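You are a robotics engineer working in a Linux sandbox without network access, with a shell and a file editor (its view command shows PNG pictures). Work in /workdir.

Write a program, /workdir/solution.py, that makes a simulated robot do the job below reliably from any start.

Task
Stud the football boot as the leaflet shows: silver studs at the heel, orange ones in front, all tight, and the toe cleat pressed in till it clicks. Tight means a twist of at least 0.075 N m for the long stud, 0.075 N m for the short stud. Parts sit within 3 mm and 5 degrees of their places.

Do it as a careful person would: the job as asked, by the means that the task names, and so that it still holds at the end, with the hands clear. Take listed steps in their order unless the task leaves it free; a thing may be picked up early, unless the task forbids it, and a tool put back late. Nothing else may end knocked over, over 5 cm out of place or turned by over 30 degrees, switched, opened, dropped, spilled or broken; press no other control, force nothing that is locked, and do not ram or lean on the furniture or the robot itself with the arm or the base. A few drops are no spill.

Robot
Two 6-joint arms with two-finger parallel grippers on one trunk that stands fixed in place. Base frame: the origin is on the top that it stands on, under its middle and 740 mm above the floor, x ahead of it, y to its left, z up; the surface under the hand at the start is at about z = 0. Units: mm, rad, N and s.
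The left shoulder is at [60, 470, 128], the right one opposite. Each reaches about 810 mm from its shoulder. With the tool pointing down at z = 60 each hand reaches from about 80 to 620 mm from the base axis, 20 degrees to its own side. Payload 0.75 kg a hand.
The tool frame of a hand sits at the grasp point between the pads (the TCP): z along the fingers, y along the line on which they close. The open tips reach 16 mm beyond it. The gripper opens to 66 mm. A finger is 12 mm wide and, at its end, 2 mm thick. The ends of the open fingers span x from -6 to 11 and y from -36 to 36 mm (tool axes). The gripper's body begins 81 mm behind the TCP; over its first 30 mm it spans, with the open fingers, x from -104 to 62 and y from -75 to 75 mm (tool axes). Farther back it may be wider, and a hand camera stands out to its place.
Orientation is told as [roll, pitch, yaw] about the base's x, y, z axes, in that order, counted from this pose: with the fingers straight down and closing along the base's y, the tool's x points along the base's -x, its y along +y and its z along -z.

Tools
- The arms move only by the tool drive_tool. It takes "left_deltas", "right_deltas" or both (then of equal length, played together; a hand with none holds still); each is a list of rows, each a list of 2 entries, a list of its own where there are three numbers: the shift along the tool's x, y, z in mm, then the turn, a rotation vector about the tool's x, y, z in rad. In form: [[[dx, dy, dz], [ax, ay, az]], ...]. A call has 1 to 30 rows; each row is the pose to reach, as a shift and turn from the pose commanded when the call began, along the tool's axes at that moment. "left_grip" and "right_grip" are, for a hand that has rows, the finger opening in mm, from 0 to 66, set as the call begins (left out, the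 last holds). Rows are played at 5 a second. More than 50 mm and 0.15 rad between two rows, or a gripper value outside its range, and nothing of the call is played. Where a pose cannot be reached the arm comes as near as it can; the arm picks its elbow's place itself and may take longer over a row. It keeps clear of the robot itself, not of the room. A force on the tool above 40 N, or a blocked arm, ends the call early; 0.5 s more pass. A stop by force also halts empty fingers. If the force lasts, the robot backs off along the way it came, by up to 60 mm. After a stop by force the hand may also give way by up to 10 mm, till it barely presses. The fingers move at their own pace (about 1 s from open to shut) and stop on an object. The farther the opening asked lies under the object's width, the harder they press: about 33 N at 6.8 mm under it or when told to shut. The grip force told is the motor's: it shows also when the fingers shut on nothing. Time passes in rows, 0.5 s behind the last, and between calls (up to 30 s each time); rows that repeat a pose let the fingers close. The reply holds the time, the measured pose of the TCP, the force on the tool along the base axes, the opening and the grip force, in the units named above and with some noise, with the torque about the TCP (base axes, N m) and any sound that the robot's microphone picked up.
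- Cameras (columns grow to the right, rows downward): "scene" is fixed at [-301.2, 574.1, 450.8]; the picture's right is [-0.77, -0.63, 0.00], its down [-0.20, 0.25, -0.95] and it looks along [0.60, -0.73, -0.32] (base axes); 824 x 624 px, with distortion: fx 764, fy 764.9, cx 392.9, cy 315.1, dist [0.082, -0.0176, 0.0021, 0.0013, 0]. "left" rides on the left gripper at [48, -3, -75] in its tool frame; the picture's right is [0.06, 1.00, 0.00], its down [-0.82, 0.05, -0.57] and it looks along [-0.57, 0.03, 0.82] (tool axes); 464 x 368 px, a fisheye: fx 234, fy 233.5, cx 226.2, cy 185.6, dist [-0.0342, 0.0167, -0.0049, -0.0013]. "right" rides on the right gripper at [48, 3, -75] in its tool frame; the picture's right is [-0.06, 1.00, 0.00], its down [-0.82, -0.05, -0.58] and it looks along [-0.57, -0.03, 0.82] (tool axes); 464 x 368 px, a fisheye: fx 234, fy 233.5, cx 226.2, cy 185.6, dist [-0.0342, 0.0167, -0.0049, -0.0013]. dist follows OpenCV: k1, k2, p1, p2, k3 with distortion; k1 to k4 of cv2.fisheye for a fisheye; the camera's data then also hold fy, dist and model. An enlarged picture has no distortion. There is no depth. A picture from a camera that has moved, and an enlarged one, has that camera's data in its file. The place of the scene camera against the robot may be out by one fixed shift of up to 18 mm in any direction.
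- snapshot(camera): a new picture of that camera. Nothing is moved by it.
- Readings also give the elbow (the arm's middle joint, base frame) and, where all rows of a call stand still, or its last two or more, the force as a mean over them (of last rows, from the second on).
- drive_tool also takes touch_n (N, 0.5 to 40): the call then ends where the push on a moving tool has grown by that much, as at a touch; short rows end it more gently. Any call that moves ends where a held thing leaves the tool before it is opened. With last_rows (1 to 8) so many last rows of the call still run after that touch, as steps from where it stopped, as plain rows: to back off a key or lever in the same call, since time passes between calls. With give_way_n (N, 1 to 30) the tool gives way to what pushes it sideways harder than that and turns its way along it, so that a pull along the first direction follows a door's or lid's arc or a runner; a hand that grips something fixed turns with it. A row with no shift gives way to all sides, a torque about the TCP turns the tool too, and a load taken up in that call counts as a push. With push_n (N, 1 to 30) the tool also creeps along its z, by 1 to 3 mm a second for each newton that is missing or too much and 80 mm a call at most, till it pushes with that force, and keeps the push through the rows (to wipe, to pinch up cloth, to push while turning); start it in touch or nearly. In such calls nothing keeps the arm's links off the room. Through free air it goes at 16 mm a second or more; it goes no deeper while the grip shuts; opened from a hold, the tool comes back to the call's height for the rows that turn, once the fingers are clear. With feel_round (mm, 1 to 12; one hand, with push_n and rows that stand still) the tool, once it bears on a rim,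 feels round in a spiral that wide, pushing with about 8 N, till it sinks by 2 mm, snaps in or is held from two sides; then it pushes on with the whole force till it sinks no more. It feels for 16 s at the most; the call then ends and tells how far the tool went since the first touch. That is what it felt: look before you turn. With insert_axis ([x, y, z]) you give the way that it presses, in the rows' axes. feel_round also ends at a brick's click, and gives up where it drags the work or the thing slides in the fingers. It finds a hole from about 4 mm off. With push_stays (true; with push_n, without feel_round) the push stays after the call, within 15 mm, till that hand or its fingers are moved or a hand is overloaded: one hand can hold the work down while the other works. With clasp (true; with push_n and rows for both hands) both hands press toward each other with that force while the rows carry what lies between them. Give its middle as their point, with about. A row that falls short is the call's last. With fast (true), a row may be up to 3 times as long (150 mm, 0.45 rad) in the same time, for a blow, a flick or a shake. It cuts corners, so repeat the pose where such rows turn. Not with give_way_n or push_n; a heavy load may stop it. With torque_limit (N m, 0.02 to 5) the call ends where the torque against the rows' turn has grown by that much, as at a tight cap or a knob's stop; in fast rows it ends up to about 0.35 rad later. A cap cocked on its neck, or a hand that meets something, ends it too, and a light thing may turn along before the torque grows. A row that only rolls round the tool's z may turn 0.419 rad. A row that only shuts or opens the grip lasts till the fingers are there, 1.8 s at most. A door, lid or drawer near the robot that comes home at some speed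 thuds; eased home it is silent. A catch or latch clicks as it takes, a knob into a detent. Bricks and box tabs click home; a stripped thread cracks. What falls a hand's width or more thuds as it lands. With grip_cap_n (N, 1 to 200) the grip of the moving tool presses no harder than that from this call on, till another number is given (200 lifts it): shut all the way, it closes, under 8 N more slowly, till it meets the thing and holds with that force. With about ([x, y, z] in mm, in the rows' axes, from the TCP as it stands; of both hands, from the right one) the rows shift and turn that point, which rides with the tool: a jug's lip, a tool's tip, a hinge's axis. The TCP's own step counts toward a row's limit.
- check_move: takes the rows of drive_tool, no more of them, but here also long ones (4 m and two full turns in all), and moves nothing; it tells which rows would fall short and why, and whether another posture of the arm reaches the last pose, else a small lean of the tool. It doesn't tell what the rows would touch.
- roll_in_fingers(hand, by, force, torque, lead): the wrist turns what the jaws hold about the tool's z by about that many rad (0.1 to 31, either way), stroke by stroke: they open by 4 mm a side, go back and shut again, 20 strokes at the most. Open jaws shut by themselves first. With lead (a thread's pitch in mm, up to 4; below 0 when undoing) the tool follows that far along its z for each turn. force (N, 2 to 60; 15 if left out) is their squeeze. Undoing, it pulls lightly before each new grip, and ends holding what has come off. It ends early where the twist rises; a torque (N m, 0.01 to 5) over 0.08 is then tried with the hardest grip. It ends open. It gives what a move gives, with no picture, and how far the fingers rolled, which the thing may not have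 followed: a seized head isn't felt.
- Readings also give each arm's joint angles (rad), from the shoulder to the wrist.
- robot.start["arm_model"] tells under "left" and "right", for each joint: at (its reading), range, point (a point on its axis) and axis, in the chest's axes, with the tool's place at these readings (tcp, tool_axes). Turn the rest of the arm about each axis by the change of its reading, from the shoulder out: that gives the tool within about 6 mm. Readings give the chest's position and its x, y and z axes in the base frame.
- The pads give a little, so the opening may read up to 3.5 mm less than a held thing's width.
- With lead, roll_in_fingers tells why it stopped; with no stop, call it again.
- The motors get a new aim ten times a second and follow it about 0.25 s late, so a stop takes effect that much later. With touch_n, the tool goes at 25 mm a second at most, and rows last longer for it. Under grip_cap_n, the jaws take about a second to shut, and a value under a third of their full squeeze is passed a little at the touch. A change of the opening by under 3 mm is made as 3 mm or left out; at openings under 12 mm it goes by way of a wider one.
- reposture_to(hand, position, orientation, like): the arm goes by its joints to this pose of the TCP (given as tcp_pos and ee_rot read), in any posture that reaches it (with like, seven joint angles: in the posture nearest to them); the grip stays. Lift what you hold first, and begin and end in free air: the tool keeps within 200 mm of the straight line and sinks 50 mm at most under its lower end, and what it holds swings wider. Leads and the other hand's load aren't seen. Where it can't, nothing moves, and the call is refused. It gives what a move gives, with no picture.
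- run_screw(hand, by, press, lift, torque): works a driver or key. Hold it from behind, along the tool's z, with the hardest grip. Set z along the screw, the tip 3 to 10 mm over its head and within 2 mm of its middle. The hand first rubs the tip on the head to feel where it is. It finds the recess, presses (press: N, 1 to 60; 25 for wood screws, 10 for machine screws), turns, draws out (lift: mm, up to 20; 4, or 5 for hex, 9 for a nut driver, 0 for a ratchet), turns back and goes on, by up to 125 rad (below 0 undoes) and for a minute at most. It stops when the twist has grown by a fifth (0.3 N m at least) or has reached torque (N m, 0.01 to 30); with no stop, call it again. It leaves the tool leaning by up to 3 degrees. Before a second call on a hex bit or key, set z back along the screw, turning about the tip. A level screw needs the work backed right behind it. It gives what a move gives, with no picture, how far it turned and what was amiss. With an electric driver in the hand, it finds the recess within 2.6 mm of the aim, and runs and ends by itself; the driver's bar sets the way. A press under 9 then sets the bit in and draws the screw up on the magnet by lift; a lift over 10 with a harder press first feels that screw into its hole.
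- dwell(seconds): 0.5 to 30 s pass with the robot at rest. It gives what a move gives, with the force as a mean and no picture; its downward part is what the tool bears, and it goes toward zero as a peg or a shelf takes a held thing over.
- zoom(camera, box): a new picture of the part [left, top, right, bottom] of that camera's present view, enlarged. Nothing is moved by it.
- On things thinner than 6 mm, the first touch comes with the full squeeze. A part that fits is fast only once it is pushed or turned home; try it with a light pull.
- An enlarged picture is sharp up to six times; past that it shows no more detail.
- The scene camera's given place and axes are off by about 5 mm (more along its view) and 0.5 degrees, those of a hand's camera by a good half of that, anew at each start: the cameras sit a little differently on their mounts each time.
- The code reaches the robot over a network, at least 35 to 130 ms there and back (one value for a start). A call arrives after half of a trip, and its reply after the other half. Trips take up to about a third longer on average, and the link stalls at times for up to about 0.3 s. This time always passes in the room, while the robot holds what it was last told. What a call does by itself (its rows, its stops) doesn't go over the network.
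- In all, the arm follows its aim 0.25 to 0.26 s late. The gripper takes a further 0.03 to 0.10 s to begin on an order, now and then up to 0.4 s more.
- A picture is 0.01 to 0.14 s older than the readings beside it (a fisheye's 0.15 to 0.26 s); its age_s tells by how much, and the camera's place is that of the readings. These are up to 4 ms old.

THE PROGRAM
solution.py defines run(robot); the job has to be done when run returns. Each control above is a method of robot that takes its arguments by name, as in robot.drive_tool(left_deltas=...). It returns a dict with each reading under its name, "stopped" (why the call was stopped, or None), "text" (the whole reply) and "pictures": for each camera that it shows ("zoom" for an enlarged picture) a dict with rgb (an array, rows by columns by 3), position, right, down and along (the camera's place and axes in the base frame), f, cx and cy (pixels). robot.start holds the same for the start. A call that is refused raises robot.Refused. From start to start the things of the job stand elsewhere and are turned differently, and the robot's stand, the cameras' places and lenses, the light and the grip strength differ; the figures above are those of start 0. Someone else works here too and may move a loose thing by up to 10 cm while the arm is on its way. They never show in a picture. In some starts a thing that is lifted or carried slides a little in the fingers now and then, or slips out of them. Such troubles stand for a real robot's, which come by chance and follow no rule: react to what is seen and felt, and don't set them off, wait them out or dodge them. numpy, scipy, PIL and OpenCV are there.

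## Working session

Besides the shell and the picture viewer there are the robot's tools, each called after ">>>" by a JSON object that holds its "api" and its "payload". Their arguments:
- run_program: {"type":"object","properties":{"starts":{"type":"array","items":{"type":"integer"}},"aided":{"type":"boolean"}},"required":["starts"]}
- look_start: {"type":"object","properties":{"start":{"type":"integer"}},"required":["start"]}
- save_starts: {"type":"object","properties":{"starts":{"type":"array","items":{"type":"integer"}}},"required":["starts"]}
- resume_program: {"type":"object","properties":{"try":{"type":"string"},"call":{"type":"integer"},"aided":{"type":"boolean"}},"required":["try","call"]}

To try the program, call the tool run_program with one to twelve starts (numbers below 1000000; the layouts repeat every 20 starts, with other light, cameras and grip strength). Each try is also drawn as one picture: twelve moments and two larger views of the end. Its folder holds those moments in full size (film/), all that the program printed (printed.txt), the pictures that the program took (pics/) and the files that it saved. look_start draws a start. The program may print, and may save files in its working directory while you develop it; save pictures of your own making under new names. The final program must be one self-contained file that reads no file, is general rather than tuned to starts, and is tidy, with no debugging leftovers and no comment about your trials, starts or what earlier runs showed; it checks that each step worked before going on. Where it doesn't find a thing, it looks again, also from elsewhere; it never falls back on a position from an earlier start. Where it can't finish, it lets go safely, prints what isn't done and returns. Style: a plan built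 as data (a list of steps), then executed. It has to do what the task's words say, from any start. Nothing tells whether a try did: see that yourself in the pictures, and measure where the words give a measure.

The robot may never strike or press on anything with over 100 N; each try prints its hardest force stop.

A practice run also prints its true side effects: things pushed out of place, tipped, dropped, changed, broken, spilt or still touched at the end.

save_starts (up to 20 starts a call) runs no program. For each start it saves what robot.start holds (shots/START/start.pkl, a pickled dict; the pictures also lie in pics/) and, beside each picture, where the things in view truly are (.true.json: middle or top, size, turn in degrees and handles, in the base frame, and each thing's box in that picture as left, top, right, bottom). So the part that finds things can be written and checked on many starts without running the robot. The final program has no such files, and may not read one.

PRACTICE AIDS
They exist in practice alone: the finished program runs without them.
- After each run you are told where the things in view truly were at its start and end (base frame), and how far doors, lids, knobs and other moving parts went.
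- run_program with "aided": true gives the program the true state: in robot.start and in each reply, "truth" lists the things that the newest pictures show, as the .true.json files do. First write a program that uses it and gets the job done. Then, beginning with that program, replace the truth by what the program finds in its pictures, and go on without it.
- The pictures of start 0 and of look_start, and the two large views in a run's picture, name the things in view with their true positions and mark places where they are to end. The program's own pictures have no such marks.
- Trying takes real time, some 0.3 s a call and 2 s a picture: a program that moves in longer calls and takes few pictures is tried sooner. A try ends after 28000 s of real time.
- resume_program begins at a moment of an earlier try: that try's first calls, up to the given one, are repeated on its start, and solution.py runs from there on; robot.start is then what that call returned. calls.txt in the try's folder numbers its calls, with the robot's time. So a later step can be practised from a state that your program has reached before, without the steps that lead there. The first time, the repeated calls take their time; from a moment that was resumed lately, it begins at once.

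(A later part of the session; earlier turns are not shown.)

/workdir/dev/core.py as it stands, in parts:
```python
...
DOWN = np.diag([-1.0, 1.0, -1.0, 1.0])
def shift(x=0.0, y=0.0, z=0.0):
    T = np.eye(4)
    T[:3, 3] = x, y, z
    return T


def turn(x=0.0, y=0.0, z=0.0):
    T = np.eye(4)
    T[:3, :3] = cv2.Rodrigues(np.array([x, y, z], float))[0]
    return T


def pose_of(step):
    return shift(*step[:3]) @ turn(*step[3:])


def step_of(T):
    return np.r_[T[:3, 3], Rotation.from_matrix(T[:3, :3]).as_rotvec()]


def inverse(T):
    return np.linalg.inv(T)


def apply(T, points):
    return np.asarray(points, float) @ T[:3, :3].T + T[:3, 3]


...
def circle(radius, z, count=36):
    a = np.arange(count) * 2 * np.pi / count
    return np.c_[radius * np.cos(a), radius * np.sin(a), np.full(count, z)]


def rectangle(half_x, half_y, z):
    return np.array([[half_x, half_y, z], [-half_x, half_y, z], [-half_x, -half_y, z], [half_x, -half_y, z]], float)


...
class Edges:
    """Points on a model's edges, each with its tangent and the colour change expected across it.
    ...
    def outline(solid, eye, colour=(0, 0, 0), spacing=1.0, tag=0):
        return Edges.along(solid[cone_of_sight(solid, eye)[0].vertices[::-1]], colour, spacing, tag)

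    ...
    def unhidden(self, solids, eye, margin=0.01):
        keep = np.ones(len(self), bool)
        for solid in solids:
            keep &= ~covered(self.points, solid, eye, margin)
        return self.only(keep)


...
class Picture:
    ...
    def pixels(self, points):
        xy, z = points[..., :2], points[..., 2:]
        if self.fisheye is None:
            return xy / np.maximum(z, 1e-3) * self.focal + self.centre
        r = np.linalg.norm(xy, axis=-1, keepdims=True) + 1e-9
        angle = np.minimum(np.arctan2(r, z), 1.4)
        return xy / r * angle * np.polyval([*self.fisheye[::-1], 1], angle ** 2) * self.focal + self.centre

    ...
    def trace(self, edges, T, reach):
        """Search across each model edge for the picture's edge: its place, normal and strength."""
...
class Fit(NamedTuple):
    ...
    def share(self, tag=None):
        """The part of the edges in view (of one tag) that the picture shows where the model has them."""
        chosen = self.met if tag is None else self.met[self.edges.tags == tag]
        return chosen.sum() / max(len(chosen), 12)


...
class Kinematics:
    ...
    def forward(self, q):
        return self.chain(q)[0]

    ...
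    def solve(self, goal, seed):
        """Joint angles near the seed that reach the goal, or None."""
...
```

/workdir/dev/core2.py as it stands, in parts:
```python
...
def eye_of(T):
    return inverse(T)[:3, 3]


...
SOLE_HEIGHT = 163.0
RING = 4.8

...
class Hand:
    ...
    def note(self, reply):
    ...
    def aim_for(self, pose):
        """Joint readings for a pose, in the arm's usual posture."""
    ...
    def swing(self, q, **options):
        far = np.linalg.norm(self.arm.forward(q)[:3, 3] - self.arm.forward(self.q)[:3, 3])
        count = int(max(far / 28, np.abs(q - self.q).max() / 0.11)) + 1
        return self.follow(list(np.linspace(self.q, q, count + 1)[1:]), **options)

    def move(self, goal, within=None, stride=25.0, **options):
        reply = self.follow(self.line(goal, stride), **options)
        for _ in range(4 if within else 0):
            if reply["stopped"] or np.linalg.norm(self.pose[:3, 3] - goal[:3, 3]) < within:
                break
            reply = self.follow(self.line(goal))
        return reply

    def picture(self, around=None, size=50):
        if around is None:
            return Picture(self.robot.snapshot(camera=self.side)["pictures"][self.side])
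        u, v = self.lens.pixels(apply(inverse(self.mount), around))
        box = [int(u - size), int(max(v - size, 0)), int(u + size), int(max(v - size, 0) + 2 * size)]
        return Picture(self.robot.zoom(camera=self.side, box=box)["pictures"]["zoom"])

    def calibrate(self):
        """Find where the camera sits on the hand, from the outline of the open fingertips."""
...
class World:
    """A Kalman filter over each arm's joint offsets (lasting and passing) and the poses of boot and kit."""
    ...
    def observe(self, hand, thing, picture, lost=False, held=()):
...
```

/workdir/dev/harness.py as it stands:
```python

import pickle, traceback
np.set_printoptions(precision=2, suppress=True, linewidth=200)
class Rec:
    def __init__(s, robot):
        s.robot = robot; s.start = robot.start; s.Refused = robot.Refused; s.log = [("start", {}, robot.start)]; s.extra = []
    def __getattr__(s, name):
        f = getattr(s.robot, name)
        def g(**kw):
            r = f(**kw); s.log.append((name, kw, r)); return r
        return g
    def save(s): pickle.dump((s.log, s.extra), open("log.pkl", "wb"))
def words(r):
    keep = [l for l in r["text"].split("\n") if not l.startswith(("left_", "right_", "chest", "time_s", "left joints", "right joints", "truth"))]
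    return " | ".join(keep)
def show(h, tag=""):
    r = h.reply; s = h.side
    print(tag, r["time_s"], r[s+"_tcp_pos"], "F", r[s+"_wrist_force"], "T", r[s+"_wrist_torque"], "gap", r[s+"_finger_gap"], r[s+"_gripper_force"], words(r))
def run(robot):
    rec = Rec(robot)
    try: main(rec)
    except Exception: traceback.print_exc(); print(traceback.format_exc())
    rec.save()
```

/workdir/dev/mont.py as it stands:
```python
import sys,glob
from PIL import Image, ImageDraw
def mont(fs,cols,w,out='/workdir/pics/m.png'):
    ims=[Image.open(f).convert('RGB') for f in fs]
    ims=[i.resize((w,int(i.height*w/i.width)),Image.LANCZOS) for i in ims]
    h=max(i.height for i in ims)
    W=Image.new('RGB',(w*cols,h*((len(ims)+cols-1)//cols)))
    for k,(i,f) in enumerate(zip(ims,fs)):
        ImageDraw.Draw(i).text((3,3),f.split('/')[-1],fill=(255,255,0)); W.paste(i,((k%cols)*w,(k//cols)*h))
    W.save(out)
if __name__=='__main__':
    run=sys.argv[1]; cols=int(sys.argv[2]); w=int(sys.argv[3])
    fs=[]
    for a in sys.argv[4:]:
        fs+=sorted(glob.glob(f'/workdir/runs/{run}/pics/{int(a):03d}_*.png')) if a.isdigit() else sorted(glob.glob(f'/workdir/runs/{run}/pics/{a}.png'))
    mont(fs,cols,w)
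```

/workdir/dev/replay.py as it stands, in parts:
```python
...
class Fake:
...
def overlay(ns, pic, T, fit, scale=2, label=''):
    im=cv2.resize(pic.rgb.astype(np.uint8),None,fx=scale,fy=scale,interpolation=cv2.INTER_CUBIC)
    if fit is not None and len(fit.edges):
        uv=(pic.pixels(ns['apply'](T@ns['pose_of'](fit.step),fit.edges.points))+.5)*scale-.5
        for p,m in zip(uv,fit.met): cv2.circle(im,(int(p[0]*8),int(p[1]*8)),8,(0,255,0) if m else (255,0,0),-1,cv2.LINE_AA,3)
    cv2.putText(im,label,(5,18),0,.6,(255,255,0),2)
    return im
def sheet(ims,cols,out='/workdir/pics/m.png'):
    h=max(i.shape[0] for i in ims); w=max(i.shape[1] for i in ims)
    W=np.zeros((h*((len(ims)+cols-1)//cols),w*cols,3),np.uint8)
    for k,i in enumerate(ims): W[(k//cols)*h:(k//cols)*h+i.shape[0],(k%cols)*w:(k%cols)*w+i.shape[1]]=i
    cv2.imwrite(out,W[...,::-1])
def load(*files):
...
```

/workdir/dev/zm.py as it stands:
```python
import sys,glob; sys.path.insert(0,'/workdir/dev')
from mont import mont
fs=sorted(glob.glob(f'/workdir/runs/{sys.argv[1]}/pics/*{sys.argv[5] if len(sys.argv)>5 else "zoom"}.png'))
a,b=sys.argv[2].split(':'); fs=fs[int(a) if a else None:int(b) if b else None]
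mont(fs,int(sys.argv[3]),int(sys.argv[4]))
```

```bash
cd /workdir && cat dev/base.py dev/e3.py | cut -c1-200; python3 - <<'E'
import sys; sys.path.insert(0,'/workdir/dev')
from replay import *
ns,_=load('dev/core.py','dev/core2.py'); globals().update(ns)
np.set_printoptions(precision=1,suppress=True,linewidth=200)
F=Fake('012_start0'); h=Hand(F,'left'); cmd=h.arm.forward(h.q)
for n,k,r in F.log:
    if n=='roll_in_fingers': break
    if n=='drive_tool' and 'left_deltas' in k:
        d=k['left_deltas'][-1]; own=h.arm.forward(h.q)@pose_of(np.r_[d[0],d[1]]); cmd=cmd@pose_of(np.r_[d[0],d[1]]); h.note(r)
        print(len(k['left_deltas']),'acc',(h.arm.solve(cmd,h.q)-h.q)*1e3,'own',(h.arm.solve(own,h.q)-h.q)*1e3)
E
```

```text
import numpy as np, pickle, cv2
from scipy.spatial.transform import Rotation as Rot
R0 = np.diag([-1.0, 1.0, -1.0])
def rv(v): return Rot.from_rotvec(v).as_matrix()
def lg(R): return Rot.from_matrix(R).as_rotvec()
def Rz(a): return rv([0, 0, a])
LOG = []
class Rob:
    def __init__(s, robot):
        s.robot = robot; s.r = robot.start
        LOG.append(("start", {}, robot.start))
    def call(s, name, **kw):
        r = getattr(s.robot, name)(**kw)
        LOG.append((name, kw, r))
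        if "left_tcp_pos" in r: s.r = r
        return r
    def pose(s, h):
        return np.array(s.r[h + "_tcp_pos"], float), Rot.from_euler("xyz", s.r[h + "_ee_rot"]).as_matrix() @ R0
    def rel(s, h, dp, dr=(0, 0, 0), grip=None, hold=1, step=35, **kw):
        p, R = s.pose(h)
        d = R.T @ np.array(dp, float); a = R.T @ np.array(dr, float)
        n = int(max(1, np.ceil(np.linalg.norm(d) / step), np.ceil(np.linalg.norm(a) / 0.14)))
        rows = [[(d * k / n).tolist(), (a * k / n).tolist()] for k in range(1, n + 1)]
        rows += [rows[-1]] * min(hold, 30 - n)
        kw[h + "_deltas"] = rows
        if grip is not None: kw[h + "_grip"] = grip
        return s.call("drive_tool", **kw)
    def goto(s, h, P, Rt, **kw):
        p, R = s.pose(h)
        return s.rel(h, np.array(P) - p, lg(Rt @ R.T), **kw)
    def show(s, h, tag=""):
        r = s.r
        print(tag, r["time_s"], r[h + "_tcp_pos"], r[h + "_ee_rot"], "F", r[h + "_wrist_force"], "T", r[h + "_wrist_torque"], "gap", r[h + "_finger_gap"], r[h + "_gripper_force"], r["stopped"] or "")
    def save(s):
        pickle.dump(LOG, open("log.pkl", "wb"))
def run(robot):
    b = Rob(robot)
    sc = Cam(robot.start["pictures"]["scene"])
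    def zs(P, w):
        u = sc.pix(sc.R.T@(np.array(P)-sc.p)); w = w*sc.f/np.linalg.norm(np.array(P)-sc.p)
        b.call("zoom", camera="scene", box=[int(max(0,u[0]-w)), int(max(0,u[1]-w*.75)), int(min(824,u[0]+w)), int(min(624,u[1]+w*.75))])
    b.goto("left", [250, 400, 300], R0)
    h = "right"
    P = np.array([250,-220,230.])
    a0 = np.arctan2(*(P-sc.p)[[1,0]])
    for yaw in (a0, a0-np.pi/2, a0+np.pi/2, a0-np.pi/4):
        b.goto(h, P, Rz(yaw)@R0, hold=3); b.show(h)
        zs(P+[0,0,90], 190)
    b.goto(h, P, R0, hold=3)
    # boot of start 7: (307,-52) yaw 18
    c=np.array([307,-52,160.]); Rb=Rz(np.radians(18))
    zs(c+Rb@[110,0,0],40); zs(c+Rb@[-95,0,0],45)
    zs([260,-208,25],25); zs([315,-235,25],20); zs([295,240,25],20)
    for off,yaw in (([-95,0,0],1.88),([20,-30,0],1.88),([100,-20,0],1.0)):
        Q=c+Rb@off+[0,0,55]
        b.goto(h, Q, Rz(yaw)@R0, hold=3); b.show(h)
        b.call("snapshot", camera=h)
        b.call("zoom", camera=h, box=[166, 60, 286, 180])
    b.save()
18 acc [ 0.  -6.6 -1.  -0.4  1.2  1. ] own [ 0.  -6.6 -1.  -0.4  1.2  1. ]
10 acc [-1.4  1.2 -3.   3.8 -3.9  2.6] own [-2.3  7.2 -1.5  5.6 -5.1  1.1]
10 acc [ 6.1 -3.6 -1.3 -6.9  0.3  8.7] own [  6.   -3.9  -3.8 -12.    7.4   5.5]
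7 acc [ 2.1  2.   0.9 -2.4 -2.1  4.4] own [-1.6  5.8  2.   5.  -2.6 -4.5]
3 acc [ 1.1  3.6 -2.9 -4.6  2.2  4.1] own [-1.   1.5 -3.8 -2.3  4.4 -0.3]
5 acc [-0.1  6.7 -2.7 -4.7 -2.3  2.7] own [-0.2  3.8 -0.2  0.5 -4.8 -1.8]
3 acc [ 3.5  2.8  1.2 -8.  -2.9 11.2] own [ 3.9 -3.9  4.2 -3.  -0.8  8.3]
3 acc [ 3.8  3.   0.9 -8.  -2.9 11.4] own [ 0.2  0.2 -0.3 -0.   0.1  0.2]
4 acc [ 5.5 -3.6 -0.3 -8.9  1.   8.4] own [ 1.  -6.3 -1.5 -1.7  3.8 -2.5]
9 acc [ 2.7  2.6 -4.5  0.9 -0.3  1.2] own [-6.9  5.5 -3.7  8.6 -1.2 -6.6]
14 acc [-0.6  2.7 -5.2 -1.5 -3.1 -2.4] own [-2.2 -0.5  2.  -1.7 -4.7 -2.6]
3 acc [-2.8  1.3 -2.2  4.  -1.1 -4.4] own [-2.3 -1.4  3.   5.5  2.1 -2. ]
3 acc [-2.   1.3 -8.2  2.5  2.4  3.4] own [ 0.9 -0.  -6.  -1.6  3.5  7.8]
3 acc [-1.1  1.2 -3.1  0.9 -2.   5.9] own [ 0.9 -0.1  5.2 -1.6 -4.4  2.6]
3 acc [-2.2  1.4 -8.2  5.4  3.7  0.1] own [-1.2  0.1 -5.1  4.5  5.7 -5.8]
4 acc [-1.7 -6.1 -2.8  3.2  4.3 -3.4] own [ 0.1 -7.1  4.8 -2.1  0.8 -3.5]
3 acc [-1.9 -7.7 -1.9  1.  -2.9 -0.6] own [-0.2 -1.6  0.9 -2.3 -7.2  2.8]
3 acc [-1.5 -5.1 -3.9  6.   0.7 -2.2] own [ 0.4  2.6 -2.1  5.   3.6 -1.5]
3 acc [-1.4 -2.8 -1.5 -1.1 -2.8  3.4] own [ 0.1  2.2  2.5 -7.1 -3.5  5.6]
3 acc [-1.8 -0.1 -2.7  4.1  2.2 -3.8] own [-0.4  2.7 -1.2  5.2  4.9 -7.3]
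3 acc [-2.2  2.6 -3.3  2.6  1.7 -0.5] own [-0.5  2.8 -0.7 -1.5 -0.4  3.4]
3 acc [-2.4 -1.1 -0.1  3.  -1.   0.1] own [-0.2 -3.7  3.2  0.5 -2.8  0.5]
3 acc [-2.1 -3.   0.3  2.8 -1.4 -0.6] own [ 0.2 -1.9  0.5 -0.2 -0.4 -0.6]
4 acc [-1.7 -2.4 -3.   1.6  1.6 -0.3] own [ 0.5  0.5 -3.4 -1.2  3.   0.3]
4 acc [-2.2  1.9 -1.5  4.6 -0.1 -1.4] own [-0.5  4.3  1.5  2.9 -1.7 -1. ]
```

```bash
cd /workdir && python3 - <<'E'
import re
s=open('dev/core2.py').read()
s=re.sub(r"SOCKETS = .*\n","SOCKETS = np.array([[-96.7, 20.9, 0], [-96.7, -21.1, 0], [21.85, 30.55, 0], [21.85, -31.45, 0], [71.3, 27.4, 0], [71.3, -34.6, 0]])\n",s,1).replace("RING = 4.8","RING = 5.1")
open('dev/core2.py','w').write(s)
E
cat > dev/e8.py <<'E'
def main(robot):
    w = World(robot)
    for h in w.hands.values(): h.calibrate()
    for side, sg, parts in (("right", -1, ([-10, -260], [-65, -232.5])), ("left", 1, ([-30, 215],))):
        h = w.hands[side]; w.kit.side = side
        h.swing(h.aim_for(shift(260, sg*230, 260) @ turn(0,0,-sg*1.57) @ shift(40,0,0) @ DOWN))
        f = w.observe(h, w.kit, h.picture(), lost=True)
        for p in parts:
            P = w.kit.pose @ shift(*p, 20)
            for yaw, lean, up in ((-sg*1.57, 0, 110), (-sg*1.57, 0, 25), (-sg*1.57, -0.5, 22), (-sg*2.2, -0.5, 22), (-sg*1.0, -0.5, 22)):
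                G = P @ shift(0,0,up) @ turn(0,0,yaw) @ DOWN @ turn(0,lean,0) @ shift(-5,0,-16)
                h.swing(h.aim_for(G), grip=45)
                if h.reply["stopped"]: print("STOP"); return
                f = w.observe(h, w.kit, h.picture())
                pic = h.picture(apply(inverse(h.pose) @ P, [0,0,8]), 42)
                robot.extra.append((p, len(robot.log)-1, inverse(h.pose @ h.mount) @ w.kit.pose @ shift(*p, 20)))
        h.move(shift(0,0,150) @ h.pose)
E
cat dev/core.py dev/core2.py dev/harness.py dev/e8.py > solution.py
```

```text
<stdin>:3: DeprecationWarning: 'count' is passed as positional argument
```

>>> {"api": "run_program", "payload": {"starts": [4], "aided": true}}

```text
start 4: the program ran to its end; ended at 61 s after 59 calls; force stops 0; side effects: none; picture: runs/014_start4/film.png
truly, at the start (base frame, mm): mounted football boot middle [223.0, 3.0, 85.0], turned -77.0 degrees; long stud middle [255.0, 190.0, 25.0], turned -90.0 degrees; long stud middle [195.0, 190.0, 25.0], turned -90.0 degrees; short stud middle [270.0, -230.0, 23.0], turned -90.0 degrees; short stud middle [215.0, -230.0, 23.0], turned -90.0 degrees; short stud middle [270.0, -285.0, 23.0], turned -90.0 degrees; short stud middle [215.0, -285.0, 23.0], turned -90.0 degrees; toe cleat middle [160.0, -257.0, 24.0], turned -90.0 degrees; stud kit board middle [225.0, -25.0, 10.0], turned -90.0 degrees; stud leaflet middle [520.0, -25.0, 133.0], turned -90.0 degrees
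truly, at the end (base frame, mm): mounted football boot middle [223.0, 3.0, 85.0], turned -77.0 degrees; long stud middle [255.0, 190.0, 25.0], turned -90.0 degrees; long stud middle [195.0, 190.0, 25.0], turned -90.0 degrees; short stud middle [270.0, -230.0, 23.0], turned -90.0 degrees; short stud middle [215.0, -230.0, 23.0], turned -90.0 degrees; short stud middle [270.0, -285.0, 23.0], turned -90.0 degrees; short stud middle [215.0, -285.0, 23.0], turned -90.0 degrees; toe cleat middle [160.0, -257.0, 24.0], turned -90.0 degrees; stud kit board middle [225.0, -25.0, 10.0], turned -90.0 degrees; stud leaflet middle [520.0, -25.0, 133.0], turned -90.0 degrees
```

```bash
cd /workdir; python3 dev/zm.py 014_start4 4: 5 370
```

```text
(no output)
```

View /workdir/pics/m.png

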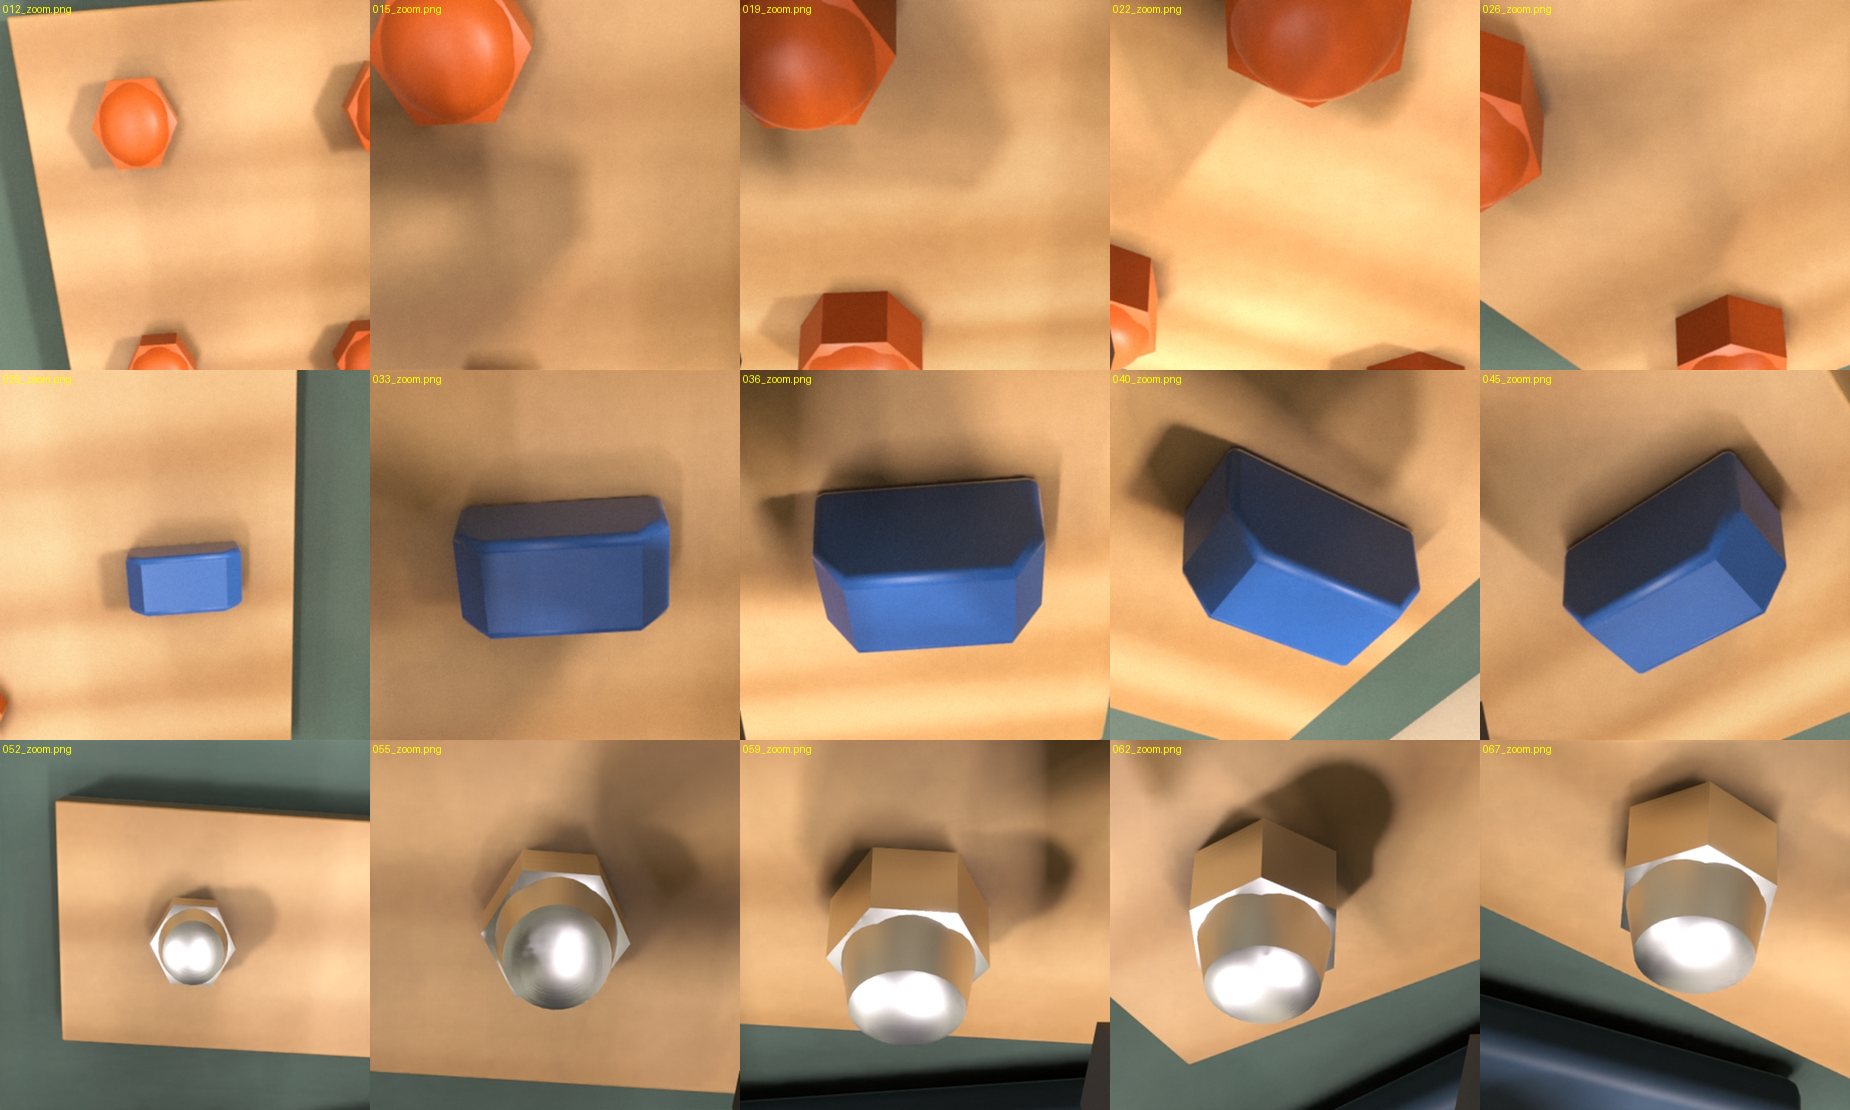

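```bash
cd /workdir && cat > dev/a13.py <<'E'
import sys; sys.path.insert(0,'/workdir/dev')
from replay import *
import io,contextlib
ns,pics=load('dev/core.py','dev/core2.py','dev/harness.py','dev/e8.py'); globals().update({k:v for k,v in ns.items() if k not in('run','load')})
F=Fake('014_start4'); o0=World.observe; ims=[]
def obs(s,hand,thing,pic,**k):
    f=o0(s,hand,thing,pic,**k); print(f and round(f.share(),2),step_of(s.kit.pose),file=sys.stderr)
    ims.append(overlay(ns,pic,*pic.last,scale=1.3)); return f
World.observe=obs
with contextlib.redirect_stdout(io.StringIO()):
    try: ns['main'](F)
    except StopIteration as e: print(e)
sheet(ims[:3],3)
E
python3 dev/a13.py 2>&1 | head -8
```

```text
None [270.   0.   0.   0.   0.   0.]
1.0 [230.08 -17.42   0.    -0.    -0.    -0.02]
1.0 [232.68 -17.73   0.    -0.    -0.    -0.02]
0.89 [225.57 -20.83  -0.01   0.    -0.     0.  ]
0.88 [225.87 -20.9   -0.01   0.    -0.     0.  ]
0.94 [226.96 -21.03  -0.01  -0.    -0.     0.  ]
1.0 [227.09 -20.9   -0.01  -0.    -0.     0.  ]
1.0 [226.53 -21.1   -0.02   0.    -0.     0.  ]
```

View /workdir/pics/m.png

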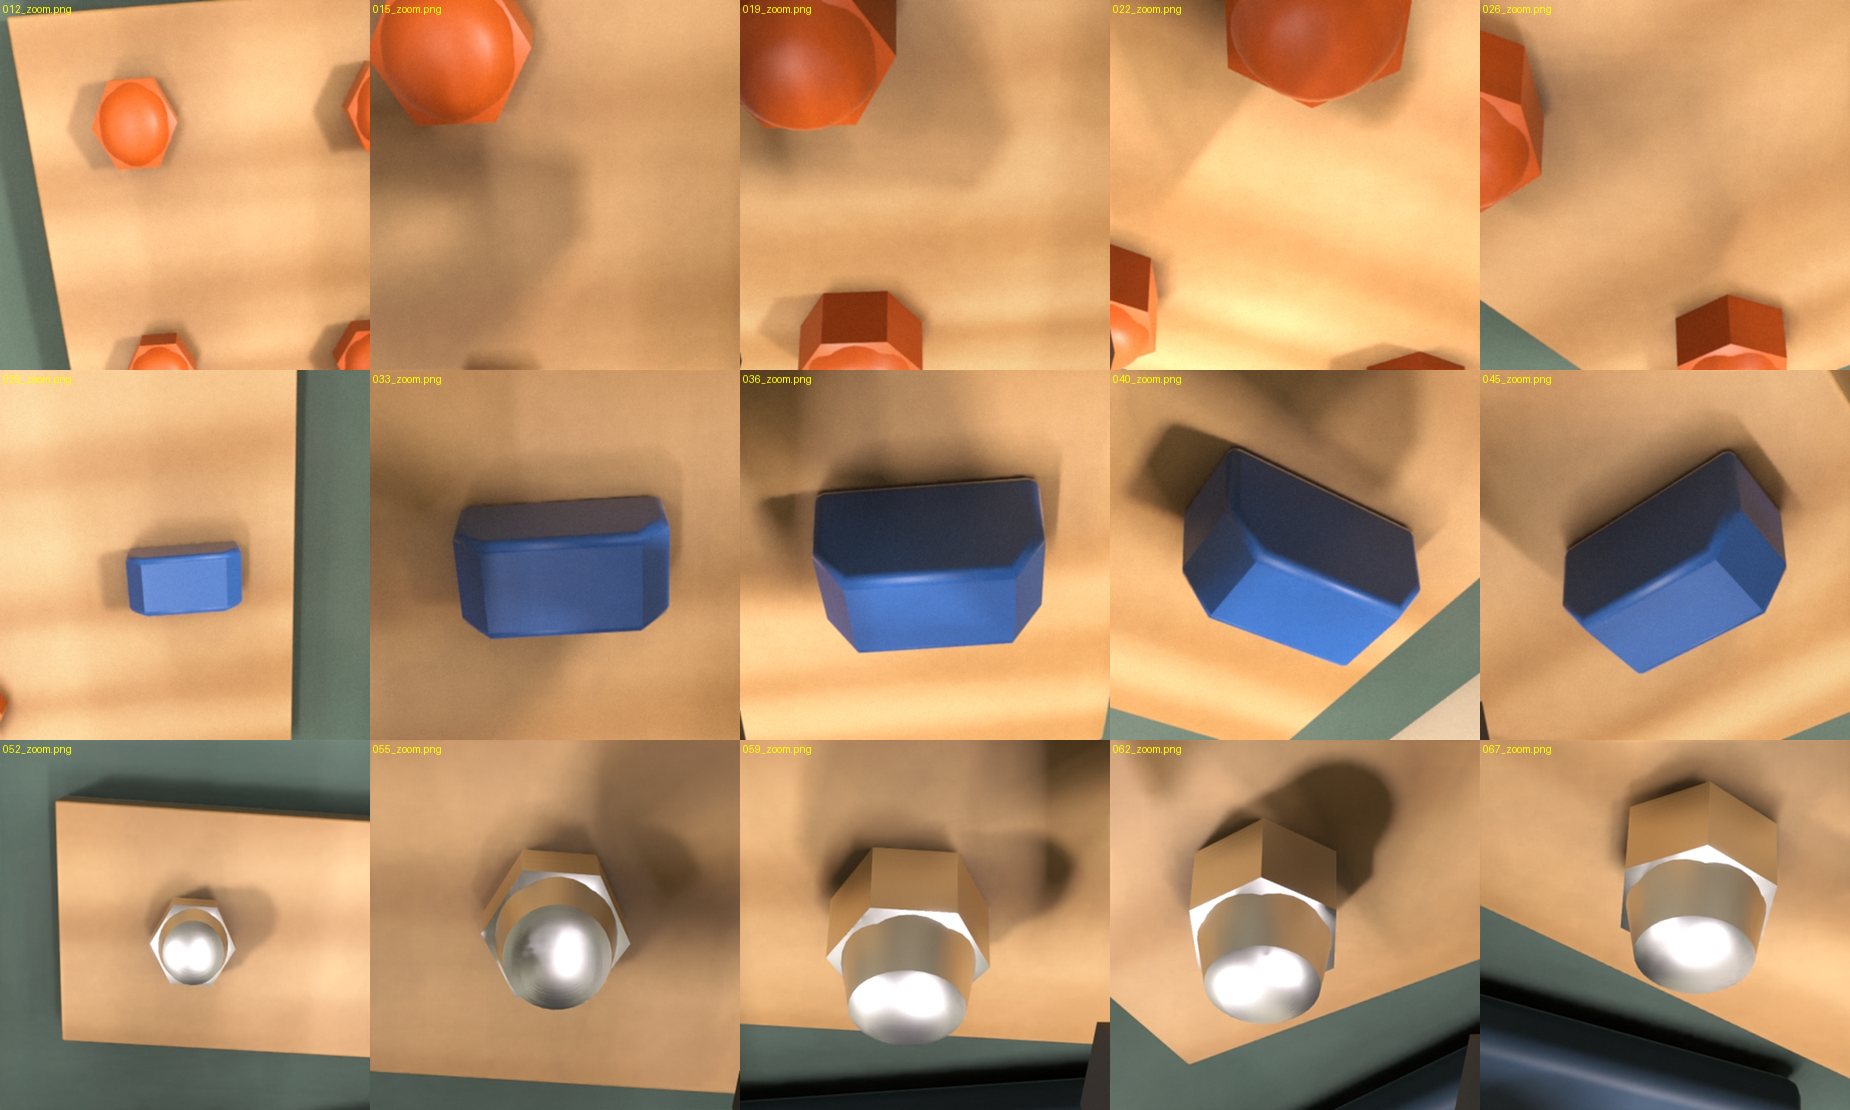

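```bash
cd /workdir && cat > dev/a14.py <<'E'
import sys; sys.path.insert(0,'/workdir/dev')
from replay import *
from scipy.optimize import least_squares
ns,_=load('dev/core.py','dev/core2.py'); globals().update(ns)
np.set_printoptions(precision=2,suppress=True,linewidth=200)
F=Fake('014_start4'); X=F.extra0
views=[(p,Picture(F.log[i][2]['pictures']['zoom']),T) for p,i,T in X]
def hexa(af,z): return circle(af/np.sqrt(3),z,6)
def stud(P): return [np.vstack([hexa(16,0),hexa(16,P[0])]),np.vstack([circle(P[1],P[0],48),circle(P[2],P[3],48)])]
def cleat(P): return [np.vstack([rectangle(P[0],P[1],.6),rectangle(P[0]-.5,P[1]-.5,0),rectangle(P[0],P[1],P[2]),rectangle(P[3],P[1],P[4]-.7),rectangle(P[3],P[1]-.7,P[4])])]
def sil(solids,eye,sp=.5):
    E=Edges()
    for i,s in enumerate(solids): E+=Edges.outline(s,eye,spacing=sp).unhidden(solids[:i]+solids[i+1:],eye,-.0005)
    return E
def sd(solids,T,pic,uv):
    out=[]
    for s in solids:
        h=ConvexHull(pic.pixels(apply(T,s))).equations; out.append((uv@h[:,:2].T+h[:,2]).max(1))
    return np.min(out,0)
ims=[]
def ba(vs,shape,P,wide):
    P=np.array(P,float); n=len(P); Ts=[T for _,T in vs]; D=np.zeros((len(vs),6))
    for reach in (14,8,5,3,3):
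        data=[]
        for (pic,T),d in zip(vs,D):
            Tn=T@pose_of(d); f,_,s=pic.trace(sil(shape(P),eye_of(Tn)),Tn,reach); data.append(f[s>3])
        def res(x):
            d=x[n:].reshape(-1,6)
            return np.concatenate([sd(shape(x[:n]),T@pose_of(e),pic,f) for (pic,T),e,f in zip(vs,d,data)]+[(d/[wide,wide,1,.01,.01,.02]).ravel(),(x[:n]-P)*.1])
        s=least_squares(res,np.r_[P,D.ravel()],loss='cauchy',f_scale=reach/4,max_nfev=12,x_scale='jac'); P=s.x[:n]; D=s.x[n:].reshape(-1,6)
    print(P,np.median(np.abs(s.fun))); print(D[:,:3].T)
    for (pic,T),d in zip(vs,D):
        E=sil(shape(P),eye_of(T@pose_of(d))); ims.append(overlay(ns,pic,T,Fit(d,None,E,np.ones(len(E),bool)),.8))
ba([(pic,T) for p,pic,T in views[10:]],stud,[8,7.7,6.2,17],1)
ba([(pic,T) for p,pic,T in views[5:10]],cleat,[12.5,6,10,9,14],1)
vs=[(views[0][1],views[0][2])]
for k,dy in ((1,0),(2,0),(2,55),(3,0),(4,55)): vs.append((views[k][1],views[k][2]@shift(0,dy,0)))
ba(vs[1:],stud,[8,7.7,6.8,13],2)
sheet(ims,5)
E
python3 dev/a14.py
```

```text
[ 7.03  5.77  6.4  15.49] 0.23728374645907735
[[ 1.12  0.27  0.07  0.24 -0.32]
 [-2.42 -0.08  3.92  0.06  2.77]
 [-4.11  0.6   6.39  0.74  3.65]]
[12.25  5.55  9.81  8.62 15.27] 0.23399567366386975
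[[-0.2  -0.62 -0.16 -0.41  0.  ]
 [-0.22 -0.48  0.24 -0.21  0.74]
 [ 0.07  0.68  0.38 -0.46 -0.98]]
[ 8.   7.7  6.8 13. ] 0.0
[[0. 0. 0. 0. 0.]
 [0. 0. 0. 0. 0.]
 [0. 0. 0. 0. 0.]]
```

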